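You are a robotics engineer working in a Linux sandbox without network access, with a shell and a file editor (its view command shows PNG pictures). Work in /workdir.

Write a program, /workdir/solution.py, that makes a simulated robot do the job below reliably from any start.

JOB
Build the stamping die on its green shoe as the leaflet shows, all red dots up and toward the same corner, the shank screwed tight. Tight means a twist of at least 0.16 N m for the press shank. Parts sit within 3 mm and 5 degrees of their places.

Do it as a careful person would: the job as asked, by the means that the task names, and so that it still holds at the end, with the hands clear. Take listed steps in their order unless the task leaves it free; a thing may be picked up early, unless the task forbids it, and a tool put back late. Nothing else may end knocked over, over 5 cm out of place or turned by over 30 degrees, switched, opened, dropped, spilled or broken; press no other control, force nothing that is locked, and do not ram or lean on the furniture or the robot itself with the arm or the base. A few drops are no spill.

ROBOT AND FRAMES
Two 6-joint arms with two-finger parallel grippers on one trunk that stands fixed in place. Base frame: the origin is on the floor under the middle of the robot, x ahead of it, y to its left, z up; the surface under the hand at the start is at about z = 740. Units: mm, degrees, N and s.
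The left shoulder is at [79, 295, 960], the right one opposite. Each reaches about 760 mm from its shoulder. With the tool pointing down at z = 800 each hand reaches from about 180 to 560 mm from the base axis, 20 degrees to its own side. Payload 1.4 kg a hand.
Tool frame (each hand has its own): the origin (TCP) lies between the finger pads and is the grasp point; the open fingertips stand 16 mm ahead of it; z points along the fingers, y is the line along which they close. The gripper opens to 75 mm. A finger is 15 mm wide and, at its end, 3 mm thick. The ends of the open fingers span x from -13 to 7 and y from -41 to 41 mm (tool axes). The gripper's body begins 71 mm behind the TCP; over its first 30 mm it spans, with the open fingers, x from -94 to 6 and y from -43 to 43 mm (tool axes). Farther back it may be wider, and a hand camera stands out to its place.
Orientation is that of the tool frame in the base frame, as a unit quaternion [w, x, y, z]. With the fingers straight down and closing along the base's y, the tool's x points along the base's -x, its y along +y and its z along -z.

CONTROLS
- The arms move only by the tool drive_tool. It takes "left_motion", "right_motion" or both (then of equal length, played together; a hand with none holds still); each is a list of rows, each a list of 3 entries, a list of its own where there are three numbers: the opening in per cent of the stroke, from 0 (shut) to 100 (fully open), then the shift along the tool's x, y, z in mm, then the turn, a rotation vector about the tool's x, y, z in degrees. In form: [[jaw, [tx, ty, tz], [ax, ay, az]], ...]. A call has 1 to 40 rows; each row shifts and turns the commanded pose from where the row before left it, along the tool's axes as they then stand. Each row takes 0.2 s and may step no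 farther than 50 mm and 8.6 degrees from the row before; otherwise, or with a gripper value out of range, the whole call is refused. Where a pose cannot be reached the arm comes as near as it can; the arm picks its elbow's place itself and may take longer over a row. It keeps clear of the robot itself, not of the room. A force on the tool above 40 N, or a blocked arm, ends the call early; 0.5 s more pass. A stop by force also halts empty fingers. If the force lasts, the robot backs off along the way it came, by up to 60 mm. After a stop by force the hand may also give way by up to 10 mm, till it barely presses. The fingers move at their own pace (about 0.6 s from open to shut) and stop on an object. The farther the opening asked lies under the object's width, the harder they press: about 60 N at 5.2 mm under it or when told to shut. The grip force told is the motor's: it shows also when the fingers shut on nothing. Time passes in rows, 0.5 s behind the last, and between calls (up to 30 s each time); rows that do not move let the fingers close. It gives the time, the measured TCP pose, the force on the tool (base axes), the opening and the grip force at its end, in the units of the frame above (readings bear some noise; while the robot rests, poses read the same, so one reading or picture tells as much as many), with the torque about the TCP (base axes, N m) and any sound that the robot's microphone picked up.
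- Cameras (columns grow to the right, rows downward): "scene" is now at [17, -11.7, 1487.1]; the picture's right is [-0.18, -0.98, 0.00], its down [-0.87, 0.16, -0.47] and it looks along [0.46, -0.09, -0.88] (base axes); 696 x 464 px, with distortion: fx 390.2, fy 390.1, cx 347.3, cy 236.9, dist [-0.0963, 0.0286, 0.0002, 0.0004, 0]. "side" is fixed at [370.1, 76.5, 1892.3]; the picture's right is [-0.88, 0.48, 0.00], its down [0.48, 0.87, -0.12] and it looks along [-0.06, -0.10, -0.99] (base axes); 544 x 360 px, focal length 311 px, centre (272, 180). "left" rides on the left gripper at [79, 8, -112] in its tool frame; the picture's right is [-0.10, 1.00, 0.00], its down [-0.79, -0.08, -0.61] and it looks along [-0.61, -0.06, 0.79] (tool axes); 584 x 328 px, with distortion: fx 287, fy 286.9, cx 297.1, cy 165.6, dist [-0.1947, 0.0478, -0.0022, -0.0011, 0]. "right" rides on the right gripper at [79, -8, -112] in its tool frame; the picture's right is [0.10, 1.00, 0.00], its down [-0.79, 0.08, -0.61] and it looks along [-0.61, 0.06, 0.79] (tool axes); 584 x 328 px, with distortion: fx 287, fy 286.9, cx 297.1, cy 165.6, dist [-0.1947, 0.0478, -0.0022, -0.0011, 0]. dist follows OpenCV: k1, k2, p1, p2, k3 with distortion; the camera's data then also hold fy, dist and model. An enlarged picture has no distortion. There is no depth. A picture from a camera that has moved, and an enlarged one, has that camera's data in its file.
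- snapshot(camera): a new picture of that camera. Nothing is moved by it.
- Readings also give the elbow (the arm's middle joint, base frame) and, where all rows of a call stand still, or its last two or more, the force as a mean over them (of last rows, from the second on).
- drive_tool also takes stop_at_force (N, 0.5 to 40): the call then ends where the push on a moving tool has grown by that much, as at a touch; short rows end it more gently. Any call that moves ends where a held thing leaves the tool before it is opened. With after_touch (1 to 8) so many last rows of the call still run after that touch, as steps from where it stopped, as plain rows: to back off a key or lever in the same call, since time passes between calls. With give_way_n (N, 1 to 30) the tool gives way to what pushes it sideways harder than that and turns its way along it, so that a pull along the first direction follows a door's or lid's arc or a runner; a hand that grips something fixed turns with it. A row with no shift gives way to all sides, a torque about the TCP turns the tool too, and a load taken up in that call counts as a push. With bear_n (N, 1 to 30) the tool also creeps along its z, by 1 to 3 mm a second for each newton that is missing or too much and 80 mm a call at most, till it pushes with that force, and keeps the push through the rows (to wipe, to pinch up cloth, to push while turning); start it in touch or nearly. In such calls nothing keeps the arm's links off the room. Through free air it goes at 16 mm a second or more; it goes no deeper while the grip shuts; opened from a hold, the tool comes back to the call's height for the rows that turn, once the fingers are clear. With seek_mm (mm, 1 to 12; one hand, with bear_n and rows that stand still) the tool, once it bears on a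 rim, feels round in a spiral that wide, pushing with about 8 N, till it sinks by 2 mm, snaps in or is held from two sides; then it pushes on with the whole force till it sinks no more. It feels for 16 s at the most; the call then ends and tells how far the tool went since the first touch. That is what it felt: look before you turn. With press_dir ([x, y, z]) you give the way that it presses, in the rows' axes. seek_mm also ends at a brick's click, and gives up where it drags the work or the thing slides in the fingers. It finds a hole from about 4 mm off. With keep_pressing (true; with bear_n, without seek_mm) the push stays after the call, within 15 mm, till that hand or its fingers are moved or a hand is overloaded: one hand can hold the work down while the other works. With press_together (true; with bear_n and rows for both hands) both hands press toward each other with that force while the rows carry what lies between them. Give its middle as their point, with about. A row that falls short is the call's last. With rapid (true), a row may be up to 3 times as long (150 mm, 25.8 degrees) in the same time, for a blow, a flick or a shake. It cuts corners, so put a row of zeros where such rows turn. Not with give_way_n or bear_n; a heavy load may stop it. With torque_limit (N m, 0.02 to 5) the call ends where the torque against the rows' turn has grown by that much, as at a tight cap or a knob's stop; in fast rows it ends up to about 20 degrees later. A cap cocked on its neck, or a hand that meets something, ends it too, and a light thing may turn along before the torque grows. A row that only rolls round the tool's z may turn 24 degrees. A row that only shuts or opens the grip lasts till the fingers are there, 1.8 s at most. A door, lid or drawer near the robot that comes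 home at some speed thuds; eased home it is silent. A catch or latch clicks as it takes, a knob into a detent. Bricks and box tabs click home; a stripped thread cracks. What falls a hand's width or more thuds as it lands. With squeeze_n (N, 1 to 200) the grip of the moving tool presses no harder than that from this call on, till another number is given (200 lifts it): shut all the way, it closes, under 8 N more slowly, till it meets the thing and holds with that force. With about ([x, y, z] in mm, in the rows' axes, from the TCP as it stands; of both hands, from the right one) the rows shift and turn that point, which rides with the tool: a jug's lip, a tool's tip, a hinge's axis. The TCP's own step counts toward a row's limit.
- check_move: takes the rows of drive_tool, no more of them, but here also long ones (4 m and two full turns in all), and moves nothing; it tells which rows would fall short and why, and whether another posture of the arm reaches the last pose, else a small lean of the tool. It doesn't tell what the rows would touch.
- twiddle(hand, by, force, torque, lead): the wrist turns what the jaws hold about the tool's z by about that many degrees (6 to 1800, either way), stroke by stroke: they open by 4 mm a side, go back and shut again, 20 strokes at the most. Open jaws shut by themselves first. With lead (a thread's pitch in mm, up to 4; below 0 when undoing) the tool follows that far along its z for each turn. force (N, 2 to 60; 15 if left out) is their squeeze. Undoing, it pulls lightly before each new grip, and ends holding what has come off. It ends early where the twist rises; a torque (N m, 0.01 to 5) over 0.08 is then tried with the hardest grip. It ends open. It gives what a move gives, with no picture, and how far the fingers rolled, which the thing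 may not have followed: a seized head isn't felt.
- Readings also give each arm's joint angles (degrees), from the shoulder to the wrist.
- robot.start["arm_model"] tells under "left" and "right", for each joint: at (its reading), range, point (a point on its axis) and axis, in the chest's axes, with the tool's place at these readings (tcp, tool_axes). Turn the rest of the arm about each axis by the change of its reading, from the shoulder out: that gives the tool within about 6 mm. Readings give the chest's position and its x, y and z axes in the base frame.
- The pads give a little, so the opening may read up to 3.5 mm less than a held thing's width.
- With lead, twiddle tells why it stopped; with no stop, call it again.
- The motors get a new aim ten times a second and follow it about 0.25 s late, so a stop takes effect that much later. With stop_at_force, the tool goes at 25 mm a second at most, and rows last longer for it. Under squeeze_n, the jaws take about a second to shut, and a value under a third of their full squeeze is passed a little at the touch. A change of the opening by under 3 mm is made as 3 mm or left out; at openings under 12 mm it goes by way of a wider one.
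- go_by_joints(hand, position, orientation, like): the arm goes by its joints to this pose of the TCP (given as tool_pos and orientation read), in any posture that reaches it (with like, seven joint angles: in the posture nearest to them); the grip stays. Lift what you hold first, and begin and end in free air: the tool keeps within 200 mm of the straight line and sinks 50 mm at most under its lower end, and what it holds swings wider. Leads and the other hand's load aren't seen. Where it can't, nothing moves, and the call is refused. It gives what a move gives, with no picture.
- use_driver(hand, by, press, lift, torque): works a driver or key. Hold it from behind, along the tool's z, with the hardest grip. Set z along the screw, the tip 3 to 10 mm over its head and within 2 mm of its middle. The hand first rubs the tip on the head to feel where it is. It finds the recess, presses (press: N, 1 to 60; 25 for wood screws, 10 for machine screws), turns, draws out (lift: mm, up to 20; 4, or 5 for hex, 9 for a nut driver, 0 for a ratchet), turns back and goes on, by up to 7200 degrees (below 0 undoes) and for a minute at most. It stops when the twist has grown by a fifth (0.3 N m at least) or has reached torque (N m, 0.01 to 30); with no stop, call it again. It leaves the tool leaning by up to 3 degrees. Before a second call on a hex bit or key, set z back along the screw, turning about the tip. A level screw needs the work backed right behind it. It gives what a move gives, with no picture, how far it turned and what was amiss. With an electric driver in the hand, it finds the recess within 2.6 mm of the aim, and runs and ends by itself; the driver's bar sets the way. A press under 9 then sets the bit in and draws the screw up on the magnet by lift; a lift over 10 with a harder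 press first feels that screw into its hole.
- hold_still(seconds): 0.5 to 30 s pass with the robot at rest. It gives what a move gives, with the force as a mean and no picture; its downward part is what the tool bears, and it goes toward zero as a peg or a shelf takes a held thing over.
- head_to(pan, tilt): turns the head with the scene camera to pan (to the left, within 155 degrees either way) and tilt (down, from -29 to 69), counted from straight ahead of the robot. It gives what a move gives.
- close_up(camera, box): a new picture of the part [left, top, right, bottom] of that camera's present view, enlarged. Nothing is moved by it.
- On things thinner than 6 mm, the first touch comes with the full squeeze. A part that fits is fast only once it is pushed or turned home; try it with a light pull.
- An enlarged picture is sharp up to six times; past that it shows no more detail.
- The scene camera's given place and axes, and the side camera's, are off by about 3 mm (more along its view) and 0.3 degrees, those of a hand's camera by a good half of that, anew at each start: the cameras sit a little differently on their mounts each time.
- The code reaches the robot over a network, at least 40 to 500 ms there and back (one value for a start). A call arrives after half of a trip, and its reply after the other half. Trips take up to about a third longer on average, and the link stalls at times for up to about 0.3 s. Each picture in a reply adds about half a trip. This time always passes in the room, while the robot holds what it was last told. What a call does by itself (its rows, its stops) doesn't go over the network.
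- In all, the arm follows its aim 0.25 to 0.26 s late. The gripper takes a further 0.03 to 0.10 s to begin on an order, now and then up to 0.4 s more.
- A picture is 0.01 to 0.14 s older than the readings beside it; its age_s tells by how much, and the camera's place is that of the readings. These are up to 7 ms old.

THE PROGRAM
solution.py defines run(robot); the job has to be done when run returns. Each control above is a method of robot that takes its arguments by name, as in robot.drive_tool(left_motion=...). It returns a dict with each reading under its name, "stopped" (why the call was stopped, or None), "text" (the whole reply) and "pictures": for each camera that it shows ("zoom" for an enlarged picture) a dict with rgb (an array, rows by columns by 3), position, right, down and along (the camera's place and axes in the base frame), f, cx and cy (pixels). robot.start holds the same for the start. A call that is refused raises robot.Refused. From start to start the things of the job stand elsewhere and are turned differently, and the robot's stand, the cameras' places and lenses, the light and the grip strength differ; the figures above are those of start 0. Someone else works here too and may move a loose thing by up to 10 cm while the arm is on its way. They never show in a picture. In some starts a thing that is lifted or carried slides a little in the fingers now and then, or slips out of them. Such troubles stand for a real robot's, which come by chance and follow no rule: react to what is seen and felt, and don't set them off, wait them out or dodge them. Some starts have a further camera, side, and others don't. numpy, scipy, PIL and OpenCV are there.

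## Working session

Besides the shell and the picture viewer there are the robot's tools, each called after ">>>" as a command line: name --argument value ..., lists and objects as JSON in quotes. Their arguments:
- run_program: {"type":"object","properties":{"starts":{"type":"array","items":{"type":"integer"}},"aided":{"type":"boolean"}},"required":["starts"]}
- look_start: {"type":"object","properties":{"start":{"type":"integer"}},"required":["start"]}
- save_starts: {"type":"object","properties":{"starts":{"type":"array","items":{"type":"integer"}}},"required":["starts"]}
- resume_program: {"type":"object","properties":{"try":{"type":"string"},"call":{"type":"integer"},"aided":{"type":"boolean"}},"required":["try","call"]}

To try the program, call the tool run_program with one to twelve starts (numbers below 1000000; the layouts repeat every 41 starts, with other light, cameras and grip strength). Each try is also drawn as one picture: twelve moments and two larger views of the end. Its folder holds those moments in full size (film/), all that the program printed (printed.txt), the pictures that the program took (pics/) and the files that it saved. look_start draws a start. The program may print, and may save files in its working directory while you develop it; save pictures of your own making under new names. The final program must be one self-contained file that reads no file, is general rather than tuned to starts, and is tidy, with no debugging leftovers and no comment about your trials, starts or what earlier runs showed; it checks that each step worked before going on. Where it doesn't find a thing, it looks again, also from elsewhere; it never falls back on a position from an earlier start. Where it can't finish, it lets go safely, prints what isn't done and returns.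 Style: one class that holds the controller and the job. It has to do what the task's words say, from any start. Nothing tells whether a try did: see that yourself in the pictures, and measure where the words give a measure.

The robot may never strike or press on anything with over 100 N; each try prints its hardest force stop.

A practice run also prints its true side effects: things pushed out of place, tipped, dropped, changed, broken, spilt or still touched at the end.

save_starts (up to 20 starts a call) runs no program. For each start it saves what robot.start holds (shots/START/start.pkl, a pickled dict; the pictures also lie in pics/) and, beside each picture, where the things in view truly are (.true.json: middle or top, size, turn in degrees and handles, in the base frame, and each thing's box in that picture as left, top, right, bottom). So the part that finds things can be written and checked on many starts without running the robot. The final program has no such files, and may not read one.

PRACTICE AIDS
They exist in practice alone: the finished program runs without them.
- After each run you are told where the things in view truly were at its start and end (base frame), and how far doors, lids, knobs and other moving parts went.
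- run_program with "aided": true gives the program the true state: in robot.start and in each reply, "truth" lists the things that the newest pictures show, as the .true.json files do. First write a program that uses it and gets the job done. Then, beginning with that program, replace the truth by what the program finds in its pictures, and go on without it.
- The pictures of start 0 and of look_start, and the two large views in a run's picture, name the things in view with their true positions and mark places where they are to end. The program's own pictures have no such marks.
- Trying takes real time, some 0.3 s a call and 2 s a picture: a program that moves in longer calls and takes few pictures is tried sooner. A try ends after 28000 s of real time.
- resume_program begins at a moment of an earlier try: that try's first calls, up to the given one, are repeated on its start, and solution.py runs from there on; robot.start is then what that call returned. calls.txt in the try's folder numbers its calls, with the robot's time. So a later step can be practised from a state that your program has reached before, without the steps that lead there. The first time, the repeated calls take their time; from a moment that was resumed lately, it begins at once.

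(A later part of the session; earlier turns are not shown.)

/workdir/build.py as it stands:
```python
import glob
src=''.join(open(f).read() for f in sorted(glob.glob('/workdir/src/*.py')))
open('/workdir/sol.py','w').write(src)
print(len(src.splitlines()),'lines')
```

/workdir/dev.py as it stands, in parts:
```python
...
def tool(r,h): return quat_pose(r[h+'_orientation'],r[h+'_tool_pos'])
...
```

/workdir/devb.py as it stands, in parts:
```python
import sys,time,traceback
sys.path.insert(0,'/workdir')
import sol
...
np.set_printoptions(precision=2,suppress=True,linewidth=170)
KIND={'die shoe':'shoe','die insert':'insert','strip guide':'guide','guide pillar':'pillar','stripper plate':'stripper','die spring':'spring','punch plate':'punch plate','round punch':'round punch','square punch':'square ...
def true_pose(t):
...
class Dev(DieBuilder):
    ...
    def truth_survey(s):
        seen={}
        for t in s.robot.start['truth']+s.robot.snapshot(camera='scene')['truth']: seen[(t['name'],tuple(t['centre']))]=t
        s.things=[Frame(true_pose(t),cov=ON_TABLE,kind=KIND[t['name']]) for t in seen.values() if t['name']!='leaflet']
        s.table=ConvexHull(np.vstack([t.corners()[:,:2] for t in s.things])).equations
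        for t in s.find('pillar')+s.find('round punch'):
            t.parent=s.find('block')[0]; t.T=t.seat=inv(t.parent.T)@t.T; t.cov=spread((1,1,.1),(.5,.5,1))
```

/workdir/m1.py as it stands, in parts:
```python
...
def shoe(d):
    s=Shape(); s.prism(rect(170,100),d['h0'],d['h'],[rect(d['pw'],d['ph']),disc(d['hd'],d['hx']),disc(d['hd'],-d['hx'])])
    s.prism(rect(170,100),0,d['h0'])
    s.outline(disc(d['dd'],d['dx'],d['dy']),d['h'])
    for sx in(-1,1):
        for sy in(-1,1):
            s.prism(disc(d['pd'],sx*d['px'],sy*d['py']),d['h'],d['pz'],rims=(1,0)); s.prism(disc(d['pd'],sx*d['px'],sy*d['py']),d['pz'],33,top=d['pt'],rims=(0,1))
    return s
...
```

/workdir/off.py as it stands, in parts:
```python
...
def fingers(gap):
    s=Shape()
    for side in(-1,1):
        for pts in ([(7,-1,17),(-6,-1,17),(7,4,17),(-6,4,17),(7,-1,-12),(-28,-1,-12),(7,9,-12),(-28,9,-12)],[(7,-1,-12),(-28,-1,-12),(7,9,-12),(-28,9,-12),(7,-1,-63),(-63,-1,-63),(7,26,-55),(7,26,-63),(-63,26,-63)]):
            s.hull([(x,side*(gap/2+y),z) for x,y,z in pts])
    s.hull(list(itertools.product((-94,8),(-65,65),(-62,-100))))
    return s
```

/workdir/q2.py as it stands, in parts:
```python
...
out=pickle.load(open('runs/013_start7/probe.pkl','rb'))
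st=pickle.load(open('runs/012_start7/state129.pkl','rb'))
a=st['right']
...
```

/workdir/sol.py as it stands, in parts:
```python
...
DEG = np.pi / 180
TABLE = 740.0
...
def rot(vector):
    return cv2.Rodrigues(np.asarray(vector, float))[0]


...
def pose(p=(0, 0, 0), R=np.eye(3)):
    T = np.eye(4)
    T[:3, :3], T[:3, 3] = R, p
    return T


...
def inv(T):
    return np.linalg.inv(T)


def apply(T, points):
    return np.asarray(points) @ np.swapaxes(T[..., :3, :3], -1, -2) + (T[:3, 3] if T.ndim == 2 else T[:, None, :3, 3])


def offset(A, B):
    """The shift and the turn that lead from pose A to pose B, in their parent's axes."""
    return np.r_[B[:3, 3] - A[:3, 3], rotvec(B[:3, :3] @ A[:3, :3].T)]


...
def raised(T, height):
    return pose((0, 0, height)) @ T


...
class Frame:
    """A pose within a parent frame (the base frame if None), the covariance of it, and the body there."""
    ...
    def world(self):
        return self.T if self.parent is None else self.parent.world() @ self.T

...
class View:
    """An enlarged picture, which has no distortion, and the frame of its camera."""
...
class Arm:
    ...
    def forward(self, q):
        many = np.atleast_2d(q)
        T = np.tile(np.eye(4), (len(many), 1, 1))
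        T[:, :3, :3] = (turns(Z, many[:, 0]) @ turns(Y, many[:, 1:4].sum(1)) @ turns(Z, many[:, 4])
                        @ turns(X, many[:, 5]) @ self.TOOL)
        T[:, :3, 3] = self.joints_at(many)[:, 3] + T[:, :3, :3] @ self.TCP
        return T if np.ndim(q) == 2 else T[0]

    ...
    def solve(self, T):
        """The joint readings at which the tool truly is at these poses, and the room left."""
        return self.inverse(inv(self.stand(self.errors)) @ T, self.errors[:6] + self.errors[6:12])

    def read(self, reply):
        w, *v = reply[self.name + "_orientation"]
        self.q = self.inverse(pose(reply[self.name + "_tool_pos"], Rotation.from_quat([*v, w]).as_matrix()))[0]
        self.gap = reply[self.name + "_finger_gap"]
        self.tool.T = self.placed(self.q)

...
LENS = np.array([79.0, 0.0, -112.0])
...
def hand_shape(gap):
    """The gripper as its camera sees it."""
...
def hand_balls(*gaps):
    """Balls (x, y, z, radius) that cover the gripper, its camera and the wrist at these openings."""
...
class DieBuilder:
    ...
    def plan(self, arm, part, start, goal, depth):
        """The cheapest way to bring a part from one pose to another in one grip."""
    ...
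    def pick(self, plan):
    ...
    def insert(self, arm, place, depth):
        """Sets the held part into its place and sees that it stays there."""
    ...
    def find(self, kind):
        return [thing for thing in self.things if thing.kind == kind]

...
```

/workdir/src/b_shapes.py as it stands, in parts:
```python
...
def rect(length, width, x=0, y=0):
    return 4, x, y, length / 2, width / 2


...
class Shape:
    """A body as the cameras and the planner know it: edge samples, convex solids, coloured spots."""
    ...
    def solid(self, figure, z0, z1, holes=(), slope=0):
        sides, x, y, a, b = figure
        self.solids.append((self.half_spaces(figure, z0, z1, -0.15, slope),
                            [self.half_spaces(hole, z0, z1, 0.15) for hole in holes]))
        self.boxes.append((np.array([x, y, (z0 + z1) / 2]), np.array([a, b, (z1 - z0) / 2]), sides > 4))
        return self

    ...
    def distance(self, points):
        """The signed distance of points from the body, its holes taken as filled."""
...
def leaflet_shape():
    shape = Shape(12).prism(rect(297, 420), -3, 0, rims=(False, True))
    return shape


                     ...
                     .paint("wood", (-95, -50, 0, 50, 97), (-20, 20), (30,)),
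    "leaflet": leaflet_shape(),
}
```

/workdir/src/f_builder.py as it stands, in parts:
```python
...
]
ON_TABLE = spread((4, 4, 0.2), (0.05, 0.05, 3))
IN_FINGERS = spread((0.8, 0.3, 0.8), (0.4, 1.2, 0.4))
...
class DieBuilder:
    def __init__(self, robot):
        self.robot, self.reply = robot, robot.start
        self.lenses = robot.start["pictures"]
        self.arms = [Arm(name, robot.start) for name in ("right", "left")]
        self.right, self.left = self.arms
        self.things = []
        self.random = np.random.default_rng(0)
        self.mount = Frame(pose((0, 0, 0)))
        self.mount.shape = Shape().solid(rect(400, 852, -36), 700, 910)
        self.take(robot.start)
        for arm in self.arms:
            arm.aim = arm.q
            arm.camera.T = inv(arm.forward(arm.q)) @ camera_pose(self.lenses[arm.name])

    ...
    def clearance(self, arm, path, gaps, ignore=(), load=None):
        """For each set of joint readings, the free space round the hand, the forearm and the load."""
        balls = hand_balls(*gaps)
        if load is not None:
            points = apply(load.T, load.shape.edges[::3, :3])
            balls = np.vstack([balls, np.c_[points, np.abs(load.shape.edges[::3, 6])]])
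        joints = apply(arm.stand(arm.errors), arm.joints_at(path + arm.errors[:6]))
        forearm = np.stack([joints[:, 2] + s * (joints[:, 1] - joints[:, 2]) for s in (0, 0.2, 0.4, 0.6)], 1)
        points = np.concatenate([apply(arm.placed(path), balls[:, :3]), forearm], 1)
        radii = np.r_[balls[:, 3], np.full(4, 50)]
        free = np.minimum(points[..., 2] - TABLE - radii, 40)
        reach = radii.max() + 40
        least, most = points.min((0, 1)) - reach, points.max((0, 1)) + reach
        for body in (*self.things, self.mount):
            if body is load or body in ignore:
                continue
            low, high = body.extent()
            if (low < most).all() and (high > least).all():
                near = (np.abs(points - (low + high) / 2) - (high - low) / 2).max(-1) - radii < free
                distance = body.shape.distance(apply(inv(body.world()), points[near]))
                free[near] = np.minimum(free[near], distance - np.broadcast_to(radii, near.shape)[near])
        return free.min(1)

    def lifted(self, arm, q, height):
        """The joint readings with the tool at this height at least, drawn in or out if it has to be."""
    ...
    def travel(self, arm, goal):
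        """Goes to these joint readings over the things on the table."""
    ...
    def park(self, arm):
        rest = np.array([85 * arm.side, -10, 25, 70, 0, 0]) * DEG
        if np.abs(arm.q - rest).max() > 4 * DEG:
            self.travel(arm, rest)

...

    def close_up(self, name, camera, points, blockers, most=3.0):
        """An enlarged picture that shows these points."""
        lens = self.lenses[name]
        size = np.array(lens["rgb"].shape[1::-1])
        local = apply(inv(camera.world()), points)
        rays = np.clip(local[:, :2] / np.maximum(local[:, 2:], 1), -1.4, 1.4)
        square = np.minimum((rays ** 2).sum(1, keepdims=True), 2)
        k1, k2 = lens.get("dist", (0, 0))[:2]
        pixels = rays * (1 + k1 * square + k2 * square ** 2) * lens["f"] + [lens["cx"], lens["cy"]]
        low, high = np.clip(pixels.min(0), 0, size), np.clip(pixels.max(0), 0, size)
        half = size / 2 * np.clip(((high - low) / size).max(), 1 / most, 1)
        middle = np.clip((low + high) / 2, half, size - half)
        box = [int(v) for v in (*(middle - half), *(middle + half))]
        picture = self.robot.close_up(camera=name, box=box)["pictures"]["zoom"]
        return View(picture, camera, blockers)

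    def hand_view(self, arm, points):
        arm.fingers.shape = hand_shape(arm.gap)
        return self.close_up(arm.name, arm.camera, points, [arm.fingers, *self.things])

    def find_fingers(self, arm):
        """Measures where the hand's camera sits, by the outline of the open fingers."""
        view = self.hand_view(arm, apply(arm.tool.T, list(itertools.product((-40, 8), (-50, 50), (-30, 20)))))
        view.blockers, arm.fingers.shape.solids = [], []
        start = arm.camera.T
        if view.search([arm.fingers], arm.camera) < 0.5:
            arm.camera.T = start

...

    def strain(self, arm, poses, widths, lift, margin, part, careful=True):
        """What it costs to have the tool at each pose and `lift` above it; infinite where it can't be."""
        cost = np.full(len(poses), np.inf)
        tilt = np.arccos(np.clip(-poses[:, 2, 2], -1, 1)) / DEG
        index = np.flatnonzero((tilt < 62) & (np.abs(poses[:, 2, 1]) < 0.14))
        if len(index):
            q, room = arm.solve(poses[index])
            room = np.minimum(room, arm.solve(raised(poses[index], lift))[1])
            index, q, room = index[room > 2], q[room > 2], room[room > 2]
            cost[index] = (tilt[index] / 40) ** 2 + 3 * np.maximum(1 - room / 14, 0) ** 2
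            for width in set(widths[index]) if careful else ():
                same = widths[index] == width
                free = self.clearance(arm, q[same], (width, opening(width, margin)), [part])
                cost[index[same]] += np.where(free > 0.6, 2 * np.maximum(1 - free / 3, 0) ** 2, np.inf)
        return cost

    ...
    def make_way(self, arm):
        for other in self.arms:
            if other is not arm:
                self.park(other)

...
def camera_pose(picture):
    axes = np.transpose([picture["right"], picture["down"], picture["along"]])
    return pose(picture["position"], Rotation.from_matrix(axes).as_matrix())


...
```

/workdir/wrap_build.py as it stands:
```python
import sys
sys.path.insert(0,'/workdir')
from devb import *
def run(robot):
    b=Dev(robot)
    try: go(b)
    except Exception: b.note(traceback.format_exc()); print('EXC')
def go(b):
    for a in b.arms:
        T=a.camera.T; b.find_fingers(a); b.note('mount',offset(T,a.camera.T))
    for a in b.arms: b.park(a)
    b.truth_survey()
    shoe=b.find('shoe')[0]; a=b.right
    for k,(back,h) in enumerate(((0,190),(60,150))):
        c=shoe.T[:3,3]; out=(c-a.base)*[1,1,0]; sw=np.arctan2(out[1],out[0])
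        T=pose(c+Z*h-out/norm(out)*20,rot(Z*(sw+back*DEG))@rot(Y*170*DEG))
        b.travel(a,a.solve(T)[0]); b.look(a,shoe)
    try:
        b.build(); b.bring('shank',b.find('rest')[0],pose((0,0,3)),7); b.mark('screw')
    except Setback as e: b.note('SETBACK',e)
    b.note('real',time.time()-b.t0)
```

```bash
cd /workdir && cat > solution.py <<'E'
import sys,re
sys.path.insert(0,'/workdir')
from devb import *
def run(robot):
    b=Dev(robot,resume='012_start7/state129.pkl'); a=b.right
    part=b.find('stripper')[0]; goal=b.shoe.world()@pose((0,0,38))
    p=b.plan(b.right,part,part.world(),goal,80)
    T=p.start@p.grip
    base=a.forward(a.aim)
    for dx in (0,-10):
      for h in (0,20,40,60,80,100,140):
        E=a.forward(a.solve(pose((dx,0,h))@T)[0]); M=pose((60,0,0))@E
        rows=[offset(np.eye(4),inv(base)@M),offset(np.eye(4),inv(M)@E)]
        print(dx,h,E[:3,3],robot.check_move(right_motion=[[100,list(x[:3]),list(x[3:]/DEG)] for x in rows])['text'][:130])
    try: b.pick(p)
    except Setback as e: print(e)
    print(b.reply['text'][:900]); print(a.forward(a.aim)[:3,3])
E
```

```text
(no output)
```

>>> resume_program --try "012_start7" --call 129

```text
start 7: the program ran to its end; ended at 197 s after 15 calls; force stops 0; side effects: none; picture: runs/014_start7/film.png
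truly, at the start (base frame, mm): die shoe middle [353.0, -205.0, 756.0], turned -87.0 degrees; die insert middle [246.0, -172.0, 750.0], turned 166.0 degrees; guide pillar middle [495.0, -390.0, 802.0], turned -92.0 degrees; strip guide middle [450.0, -130.0, 747.0], turned -64.0 degrees; die spring middle [340.0, -643.0, 756.0], turned -123.0 degrees; guide pillar middle [494.0, -440.0, 802.0], turned -92.0 degrees; strip guide middle [218.0, -76.0, 747.0], turned -177.0 degrees; die spring middle [380.0, -329.0, 756.0], turned -9.0 degrees; stripper plate middle [247.0, 102.0, 744.0], turned 101.0 degrees; punch plate middle [361.0, 111.0, 746.0], turned -89.0 degrees; round punch middle [492.0, -490.0, 775.0], turned -92.0 degrees; square punch middle [502.0, -239.0, 769.0], turned -53.0 degrees; top plate middle [472.0, 17.0, 749.0], turned -105.0 degrees; press shank middle [317.0, -352.0, 753.0], turned -84.0 degrees; tool block middle [493.0, -465.0, 755.0], turned -92.0 degrees; shank rest middle [330.0, -540.0, 745.0], turned -90.0 degrees
truly, at the end (base frame, mm): die shoe middle [353.0, -205.0, 756.0], turned -87.0 degrees; die insert middle [353.0, -206.0, 764.0], turned -87.0 degrees; guide pillar middle [350.0, -148.0, 802.0], turned -132.0 degrees; strip guide middle [324.0, -207.0, 771.0], turned -87.0 degrees; die spring middle [340.0, -643.0, 756.0], turned -123.0 degrees; guide pillar middle [355.0, -264.0, 802.0], turned -87.0 degrees; strip guide middle [381.0, -204.0, 771.0], turned -87.0 degrees; die spring middle [380.0, -329.0, 756.0], turned -9.0 degrees; stripper plate middle [247.0, 102.0, 744.0], turned 101.0 degrees; punch plate middle [361.0, 111.0, 746.0], turned -89.0 degrees; round punch middle [492.0, -490.0, 775.0], turned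 -92.0 degrees; square punch middle [502.0, -239.0, 769.0], turned -53.0 degrees; top plate middle [472.0, 17.0, 749.0], turned -105.0 degrees; press shank middle [317.0, -352.0, 753.0], turned -84.0 degrees
ll short: row 1, 2 (row 1: joint 6 at its end (1 is at the shoulder); short by 335.0 mm and 151.0 degrees; anot
0 100 [238.88 112.34 863.1 ] right hand would fall short: row 1, 2 (row 1: joint 6 at its end (1 is at the shoulder); short by 334.0 mm and 151.0 degrees; anot
0 140 [239.2  111.43 903.16] right hand would fall short: row 1, 2 (row 1: joint 6 at its end (1 is at the shoulder); short by 336.0 mm and 151.0 degrees; anot
-10 0 [227.66 114.55 762.83] right hand would fall short: row 1, 2 (row 1: joint 6 at its end (1 is at the shoulder); short by 349.0 mm and 151.0 degrees; anot
-10 20 [227.87 114.17 782.93] right hand would fall short: row 1, 2 (row 1: joint 6 at its end (1 is at the shoulder); short by 344.0 mm and 151.0 degrees; anot
-10 40 [228.07 113.77 803.01] right hand would fall short: row 1, 2 (row 1: joint 6 at its end (1 is at the shoulder); short by 341.0 mm and 151.0 degrees; anot
-10 60 [228.26 113.36 823.09] right hand would fall short: row 1, 2 (row 1: joint 6 at its end (1 is at the shoulder); short by 339.0 mm and 151.0 degrees; anot
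-10 80 [228.44 112.94 843.16] right hand would fall short: row 1, 2 (row 1: joint 6 at its end (1 is at the shoulder); short by 337.0 mm and 151.0 degrees; anot
-10 100 [228.62 112.5  863.21] right hand would fall short: row 1, 2 (row 1: joint 6 at its end (1 is at the shoulder); short by 336.0 mm and 151.0 degrees; anot
-10 140 [228.97 111.59 903.28] right hand would fall short: row 1, 2 (row 1: joint 6 at its end (1 is at the shoulder); short by 337.0 mm and 151.0 degrees; anot
stopped on the way
t: 197.2
left_tool_pos: [77.5, 502.4, 971.4]
left_orientation: [0.031, -0.676, 0.735, 0.032]
left_wrist_force: [-0.2, -0.3, -0.6]
left_wrist_torque: [-0.01, 0.02, 0.0]
left_finger_gap: 75.1
left_gripper_force: 0.0
left_joint angles: [-84.9, -10.2, 0.0, 115.1, 69.9, 90.3, 0.3]
left_elbow: [58.1, 274.1, 1219.9]
right_tool_pos: [238.9, 118.1, 800.3]
right_orientation: [-0.066, 0.766, -0.637, -0.064]
right_wrist_force: [-0.3, -0.4, -0.3]
right_wrist_torque: [0.01, 0.02, -0.01]
right_finger_gap: 75.1
right_gripper_force: 0.1
right_joint angles: [68.0, 48.2, 0.0, 76.8, 45.6, 85.3, -32.1]
right_elbow: [141.1, -98.9, 1136.0]
right joints allow a turn about the tool's z of: [150.0, 0.0]
chest position: [0.0, 0.1, 960.0]
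chest axes: [[1.0, 0.0, 0.0], [0.0, 1.0, 0.0], [0.0, 0.0, 1.0]]
head pan, tilt: [-12.6, 63.2]
stops so far: 1
stopped in row 39 (right hand): the arm was blocked (arm near the rob
[238.9 118.1 800.3]
```

```bash
cd /workdir; python3 - <<'E'
import pickle,cv2,numpy as np
L=pickle.load(open('/workdir/runs/006_start4/log.pkl','rb'))
for tag,cam,p,r in L[:8]: print(tag,cam,p['rgb'].shape,p['f'],p['cx'],p['cy'],p.get('dist'),list(p.keys()))
ims=[p['rgb'] for tag,cam,p,r in L if tag in('all','half')]
cv2.imwrite('/workdir/v/a.png',np.vstack([np.hstack([ims[0],ims[0]*0]),np.hstack(ims[1:3])])[...,::-1])
E
```

```text
all scene (464, 696, 3) 300.0 347.3 236.9 [-0.0963  0.0286  0.0002  0.0004  0.    ] ['position', 'right', 'down', 'along', 'f', 'cx', 'cy', 'fy', 'dist', 'model', 'age_s', 'rgb']
half scene (460, 696, 3) 547.9 224.4 315.7 None ['position', 'right', 'down', 'along', 'f', 'cx', 'cy', 'age_s', 'rgb']
half scene (460, 696, 3) 433.4 505.1 187.6 None ['position', 'right', 'down', 'along', 'f', 'cx', 'cy', 'age_s', 'rgb']
die shoe scene (460, 696, 3) 1743.4 231.4 476.4 None ['position', 'right', 'down', 'along', 'f', 'cx', 'cy', 'age_s', 'rgb']
die insert scene (460, 696, 3) 1761.6 -2.9 327.9 None ['position', 'right', 'down', 'along', 'f', 'cx', 'cy', 'age_s', 'rgb']
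strip guide scene (460, 696, 3) 1755.5 546.6 523.4 None ['position', 'right', 'down', 'along', 'f', 'cx', 'cy', 'age_s', 'rgb']
die spring scene (460, 696, 3) 1751.4 415.7 617.0 None ['position', 'right', 'down', 'along', 'f', 'cx', 'cy', 'age_s', 'rgb']
strip guide scene (460, 696, 3) 1743.4 621.5 294.2 None ['position', 'right', 'down', 'along', 'f', 'cx', 'cy', 'age_s', 'rgb']
```

View /workdir/v/a.png

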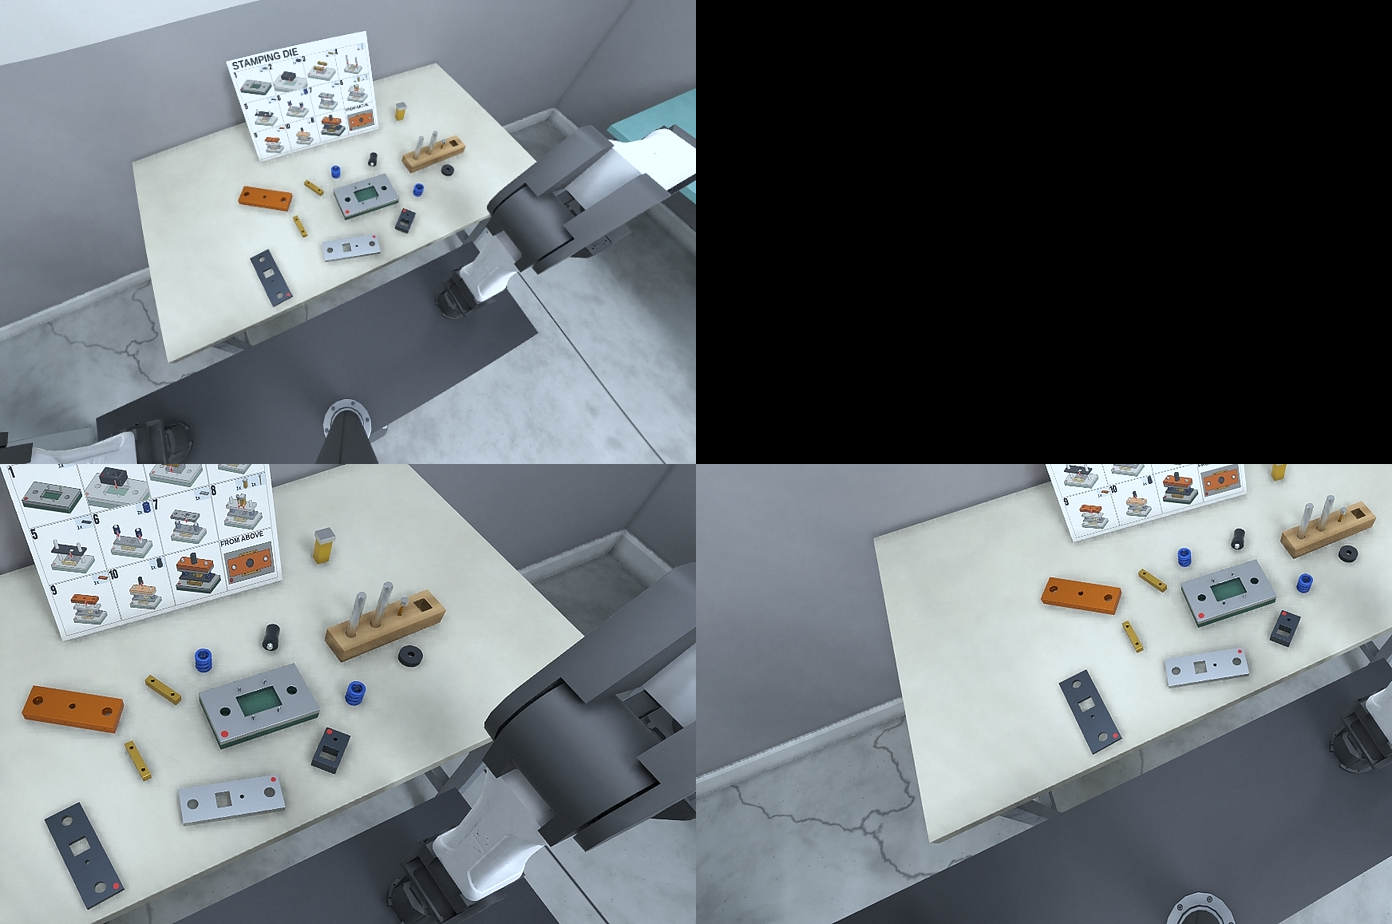

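```bash
cd /workdir && python3 - <<'E'
import cv2,numpy as np
ims=[cv2.resize(cv2.imread(f'/workdir/shots/{n}/pics/000_scene.png'),(400,267),interpolation=cv2.INTER_AREA) for n in range(20)]
cv2.imwrite('/workdir/v/a.png',np.vstack([np.hstack(ims[i:i+4]) for i in range(0,20,4)]))
E
```

```text
(no output)
```

View /workdir/v/a.png

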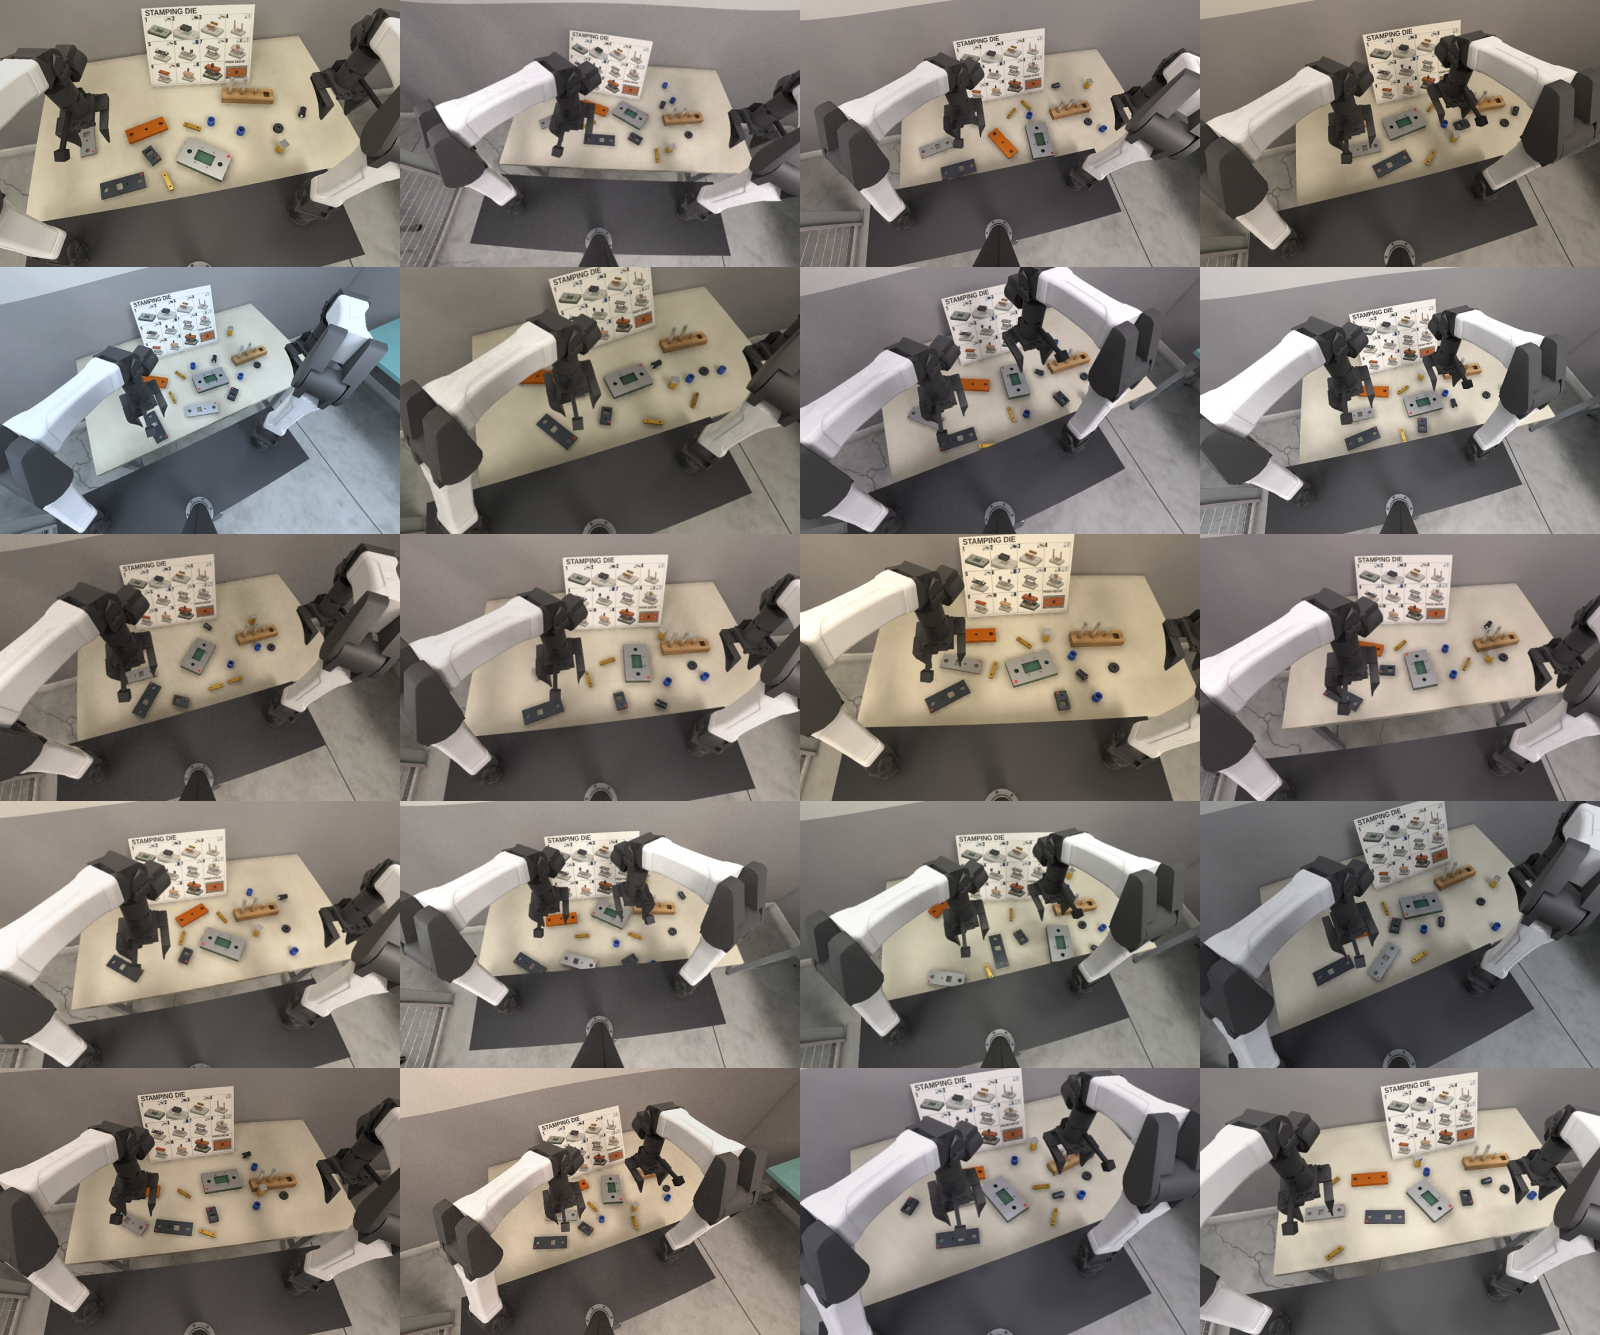

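```bash
cd /workdir && python3 - <<'E'
import re
s=open('src/f_builder.py').read()
old=s[s.index("    def close_up(self"):s.index("    def hand_view")]
new='''    def box_round(self, name, camera, points, most):
        """Middle and half size of the part of a camera's picture that shows these points."""
        lens = self.lenses[name]
        size = np.array(lens["rgb"].shape[1::-1])
        local = apply(inv(camera.world()), points)
        rays = np.clip(local[:, :2] / np.maximum(local[:, 2:], 1), -1.4, 1.4)
        square = np.minimum((rays ** 2).sum(1, keepdims=True), 2)
        k1, k2 = lens.get("dist", (0, 0))[:2]
        pixels = rays * (1 + k1 * square + k2 * square ** 2) * lens["f"] + [lens["cx"], lens["cy"]]
        low, high = np.clip(pixels.min(0), 0, size), np.clip(pixels.max(0), 0, size)
        half = size / 2 * np.clip(((high - low) / size).max(), 1 / most, 1)
        return np.clip((low + high) / 2, half, size - half), half

    def close_up(self, name, middle, half):
        box = [int(v) for v in (*(middle - half), *(middle + half))]
        return self.robot.close_up(camera=name, box=box)["pictures"]["zoom"]

    def overview(self):
        """The head camera's view of the table, put together from enlarged pictures."""
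        camera = Frame(camera_pose(self.lenses["scene"]))
        middle, half = self.box_round("scene", camera, WORK_AREA, 2)
        tiles = [self.close_up("scene", middle + half * way * 0.62, half * 0.38)
                 for way in itertools.product((-1, 0, 1), repeat=2)]
        f, centre = 1000, np.array([1050, 700])
        canvas = np.zeros((1400, 2100, 3), np.uint8)
        for tile in tiles:
            scale = f / tile["f"]
            warp = np.c_[scale * np.eye(2), centre - scale * np.array([tile["cx"], tile["cy"]])]
            cv2.warpAffine(tile["rgb"], warp, canvas.shape[1::-1], canvas, borderMode=cv2.BORDER_TRANSPARENT)
        return View(dict(rgb=canvas, f=f, cx=centre[0], cy=centre[1]), camera, [self.mount, *self.things])

    def vantage(self, arm, point, height):
        """Goes to where the hand's camera has a free view of a point from this height."""
        poses = []
        for yaw, tilt in itertools.product(np.arange(0, 360, 15) * DEG, np.arange(-30, 31, 10) * DEG):
            R = rot(Z * yaw) @ rot(Y * (np.pi + tilt))
            ray = R @ (-0.42, 0, 0.91)
            poses.append(pose(point + ray * height / ray[2] - R @ LENS, R))
        poses = np.array(poses)
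        cost = self.strain(arm, poses, np.full(len(poses), 75), 0, 0, None, room=20)
        cost += 20 * ((apply(poses, LENS[None])[:, 0, 0] < 190) | (poses[:, 2, 3] < TABLE + 130))
        cost += np.abs(arm.solve(poses)[0] - arm.q).max(1) / 6
        if cost.min() < 20:
            self.make_way(arm)
            arm.jaw = 75.0
            self.travel(arm, arm.solve(poses[np.argmin(cost)])[0])
        return cost.min() < 20

'''
s=s.replace(old,new)
s=s.replace('''        return self.close_up(arm.name, arm.camera, points, [arm.fingers, *self.things])''',
'''        picture = self.close_up(arm.name, *self.box_round(arm.name, arm.camera, points, 3))
        return View(picture, arm.camera, [arm.fingers, *self.things])''')
s=s.replace("ON_TABLE = spread","WORK_AREA = np.array([(150, -720, TABLE), (150, 250, TABLE), (800, -720, TABLE), (850, 100, TABLE + 280)])\nON_TABLE = spread",1)
s=s.replace("def strain(self, arm, poses, widths, lift, margin, part, careful=True):","def strain(self, arm, poses, widths, lift, margin, part, careful=True, room=0.6):")
s=s.replace('''            q, room = arm.solve(poses[index])
            room = np.minimum(room, arm.solve(raised(poses[index], lift))[1])
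            index, q, room = index[room > 2], q[room > 2], room[room > 2]
            cost[index] = (tilt[index] / 40) ** 2 + 3 * np.maximum(1 - room / 14, 0) ** 2''','''            q, spare = arm.solve(poses[index])
            spare = np.minimum(spare, arm.solve(raised(poses[index], lift))[1])
            index, q, spare = index[spare > 2], q[spare > 2], spare[spare > 2]
            cost[index] = (tilt[index] / 40) ** 2 + 3 * np.maximum(1 - spare / 14, 0) ** 2''')
s=s.replace("np.where(free > 0.6, 2 *","np.where(free > room, 2 *")
# keep-out in the readings' frame
s=s.replace('''        for body in (*self.things, self.mount):
            if body is load or body in ignore:''','''        for body in (*self.things, self.mount):
            if body is load or body in ignore:''')
s=s.replace('''        return free.min(1)

    def lifted''','''        read = apply(arm.forward(path), hand[:, :3])
        return np.minimum(free.min(1), (KEEP_OUT.distance(read) - hand[:, 3]).min(1))

    def lifted''')
s=s.replace("        balls = hand_balls(*gaps)\n        if load","        balls = hand = hand_balls(*gaps)\n        if load")
s=s.replace('''        self.mount = Frame(pose((0, 0, 0)))
        self.mount.shape = Shape().solid(rect(400, 852, -36), 700, 910)
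''','''        self.mount = Frame(np.eye(4), kind="mount")
''')
open('src/f_builder.py','w').write(s)
s=open('src/b_shapes.py').read()
s=s.replace('''    "leaflet": leaflet_shape(),
}''','''    "leaflet": leaflet_shape(),
    "mount": Shape().solid(rect(400, 826, -46), 865, 895),
}
KEEP_OUT = Shape().solid(rect(400, 856, -33), 700, 912)     # where the robot lets no hand go, by its readings''')
open('src/b_shapes.py','w').write(s)
E
python3 build.py; cat > solution.py <<'E'
import sys,re
sys.path.insert(0,'/workdir')
from devb import *
def run(robot):
    b=Dev(robot)
    for a in b.arms: b.find_fingers(a)
    for a in b.arms: b.park(a)
    b.truth_survey(); truth=robot.start['truth']+robot.snapshot(camera='scene')['truth']
    v=b.overview(); out=dict(scene=(v.rgb,v.camera.T),hand=[])
    shoe=b.find('shoe')[0]
    for a,ps in ((b.right,[(200,-580),(200,-330),(200,-80)]),(b.left,[(200,130)])):
        for p in ps:
            ok=b.vantage(a,np.array([*p,TABLE]),330)
            if ok:
                a.fingers.shape=hand_shape(a.gap)
                pic=b.close_up(a.name,np.array([292,164]),np.array([292,164]))
                out['hand'].append((p,pic,a.camera.world(),a.tool.T,a.gap))
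            truth+=b.reply.get('truth',[])
    out['truth']=truth
    pickle.dump(out,open('survey.pkl','wb'))
E
```

```text
1213 lines
```

>>> run_program --starts '[54]' --aided true

```text
start 54: the program ran to its end; ended at 46 s after 24 calls; force stops 0; side effects: none; picture: runs/015_start54/film.png
truly, at the start (base frame, mm): die shoe middle [451.0, -103.0, 756.0], turned -122.0 degrees; die insert middle [206.0, -158.0, 750.0], turned -64.0 degrees; guide pillar middle [469.0, -249.0, 802.0], turned -96.0 degrees; strip guide middle [324.0, -203.0, 747.0], turned 62.0 degrees; die spring middle [290.0, -109.0, 756.0], turned -108.0 degrees; guide pillar middle [464.0, -299.0, 802.0], turned -96.0 degrees; strip guide middle [347.0, 46.0, 747.0], turned -92.0 degrees; die spring middle [180.0, -254.0, 756.0], turned -78.0 degrees; stripper plate middle [229.0, 289.0, 744.0], turned -125.0 degrees; punch plate middle [222.0, 68.0, 746.0], turned 69.0 degrees; round punch middle [460.0, -349.0, 775.0], turned -96.0 degrees; square punch middle [642.0, -316.0, 769.0], turned 42.0 degrees; top plate middle [446.0, 143.0, 749.0], turned -88.0 degrees; press shank middle [533.0, -497.0, 753.0], turned -74.0 degrees; tool block middle [462.0, -324.0, 755.0], turned -96.0 degrees; shank rest middle [330.0, -390.0, 745.0], turned -90.0 degrees
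truly, at the end (base frame, mm): die shoe middle [451.0, -103.0, 756.0], turned -122.0 degrees; die insert middle [206.0, -158.0, 750.0], turned -64.0 degrees; guide pillar middle [469.0, -249.0, 802.0], turned -96.0 degrees; strip guide middle [324.0, -203.0, 747.0], turned 62.0 degrees; die spring middle [290.0, -109.0, 756.0], turned -108.0 degrees; guide pillar middle [464.0, -299.0, 802.0], turned -96.0 degrees; strip guide middle [347.0, 46.0, 747.0], turned -92.0 degrees; die spring middle [180.0, -254.0, 756.0], turned -78.0 degrees; stripper plate middle [229.0, 289.0, 744.0], turned -125.0 degrees; punch plate middle [222.0, 68.0, 746.0], turned 69.0 degrees; round punch middle [460.0, -349.0, 775.0], turned -96.0 degrees; square punch middle [642.0, -316.0, 769.0], turned 42.0 degrees; top plate middle [446.0, 143.0, 749.0], turned -88.0 degrees; press shank middle [533.0, -497.0, 753.0], turned -74.0 degrees; shank rest middle [330.0, -390.0, 745.0], turned -90.0 degrees
```

```bash
cd /workdir && python3 - <<'E'
import pickle,cv2,numpy as np
d=pickle.load(open('/workdir/runs/015_start54/survey.pkl','rb'))
im=cv2.resize(d['scene'][0],(1168,779),interpolation=cv2.INTER_AREA)
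hs=[h[1]['rgb'] for h in d['hand']]; print([(h[0],h[1]['rgb'].shape,h[1]['f']) for h in d['hand']])
hs=[cv2.resize(h,(584,328)) for h in hs]
hs+= [hs[0]*0]*(4-len(hs))
cv2.imwrite('/workdir/v/a.png',np.vstack([im,np.hstack(hs[:2]),np.hstack(hs[2:])])[...,::-1])
E
```

```text
[((200, -580), (327, 584, 3), 228.7), ((200, -330), (327, 584, 3), 228.7), ((200, -80), (327, 584, 3), 228.7), ((200, 130), (327, 584, 3), 228.7)]
```

View /workdir/v/a.png

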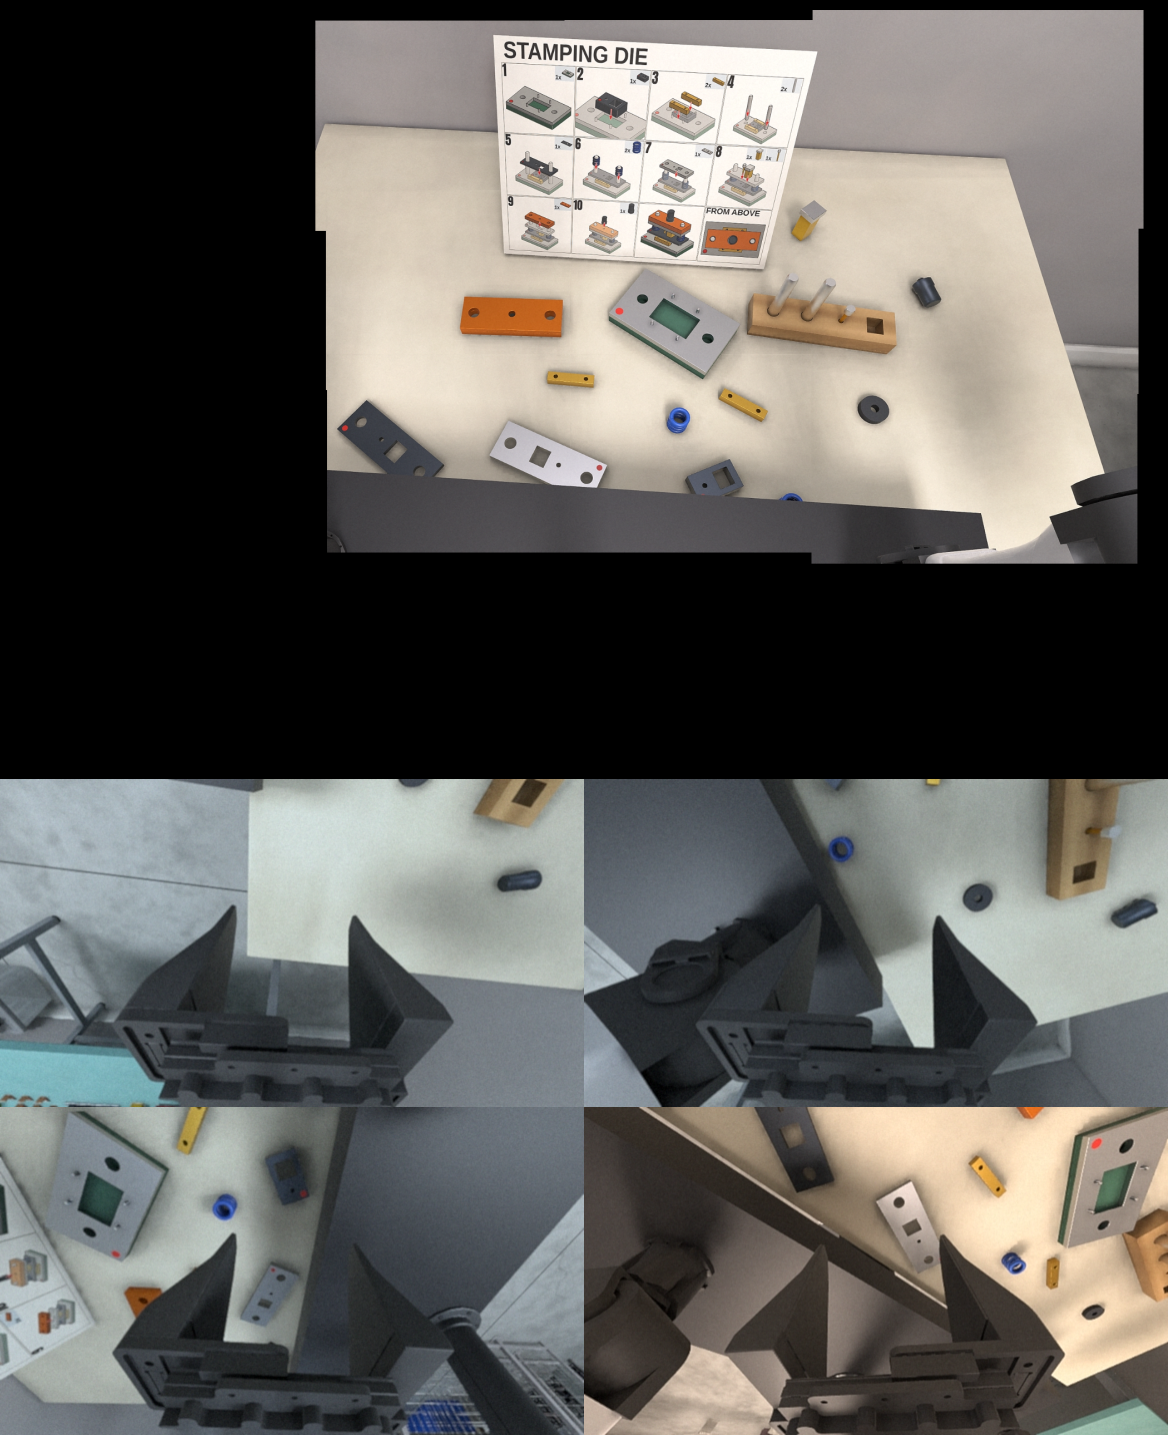

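```bash
cd /workdir && python3 - <<'E'
s=open('src/f_builder.py').read()
s=s.replace("WORK_AREA = np.array([(150, -720, TABLE), (150, 250, TABLE), (800, -720, TABLE), (850, 100, TABLE + 280)])","WORK_AREA = np.array([(150, -780, TABLE), (150, 450, TABLE), (800, -780, TABLE), (850, 100, TABLE + 280)])")
s=s.replace("f, centre = 1000, np.array([1050, 700])\n        canvas = np.zeros((1400, 2100, 3), np.uint8)","f, centre = 1000, np.array([950, 750])\n        canvas = np.zeros((1300, 2000, 3), np.uint8)")
open('src/f_builder.py','w').write(s)
s=open('solution.py').read()
s=s.replace("np.array([292,164]),np.array([292,164])","np.array([292,112]),np.array([200,112])").replace("[(200,-580),(200,-330),(200,-80)]","[(210,-560),(210,-330),(210,-100)]").replace("(200,130)","(210,160)")
open('solution.py','w').write(s)
E
python3 build.py
```

```text
1213 lines
```

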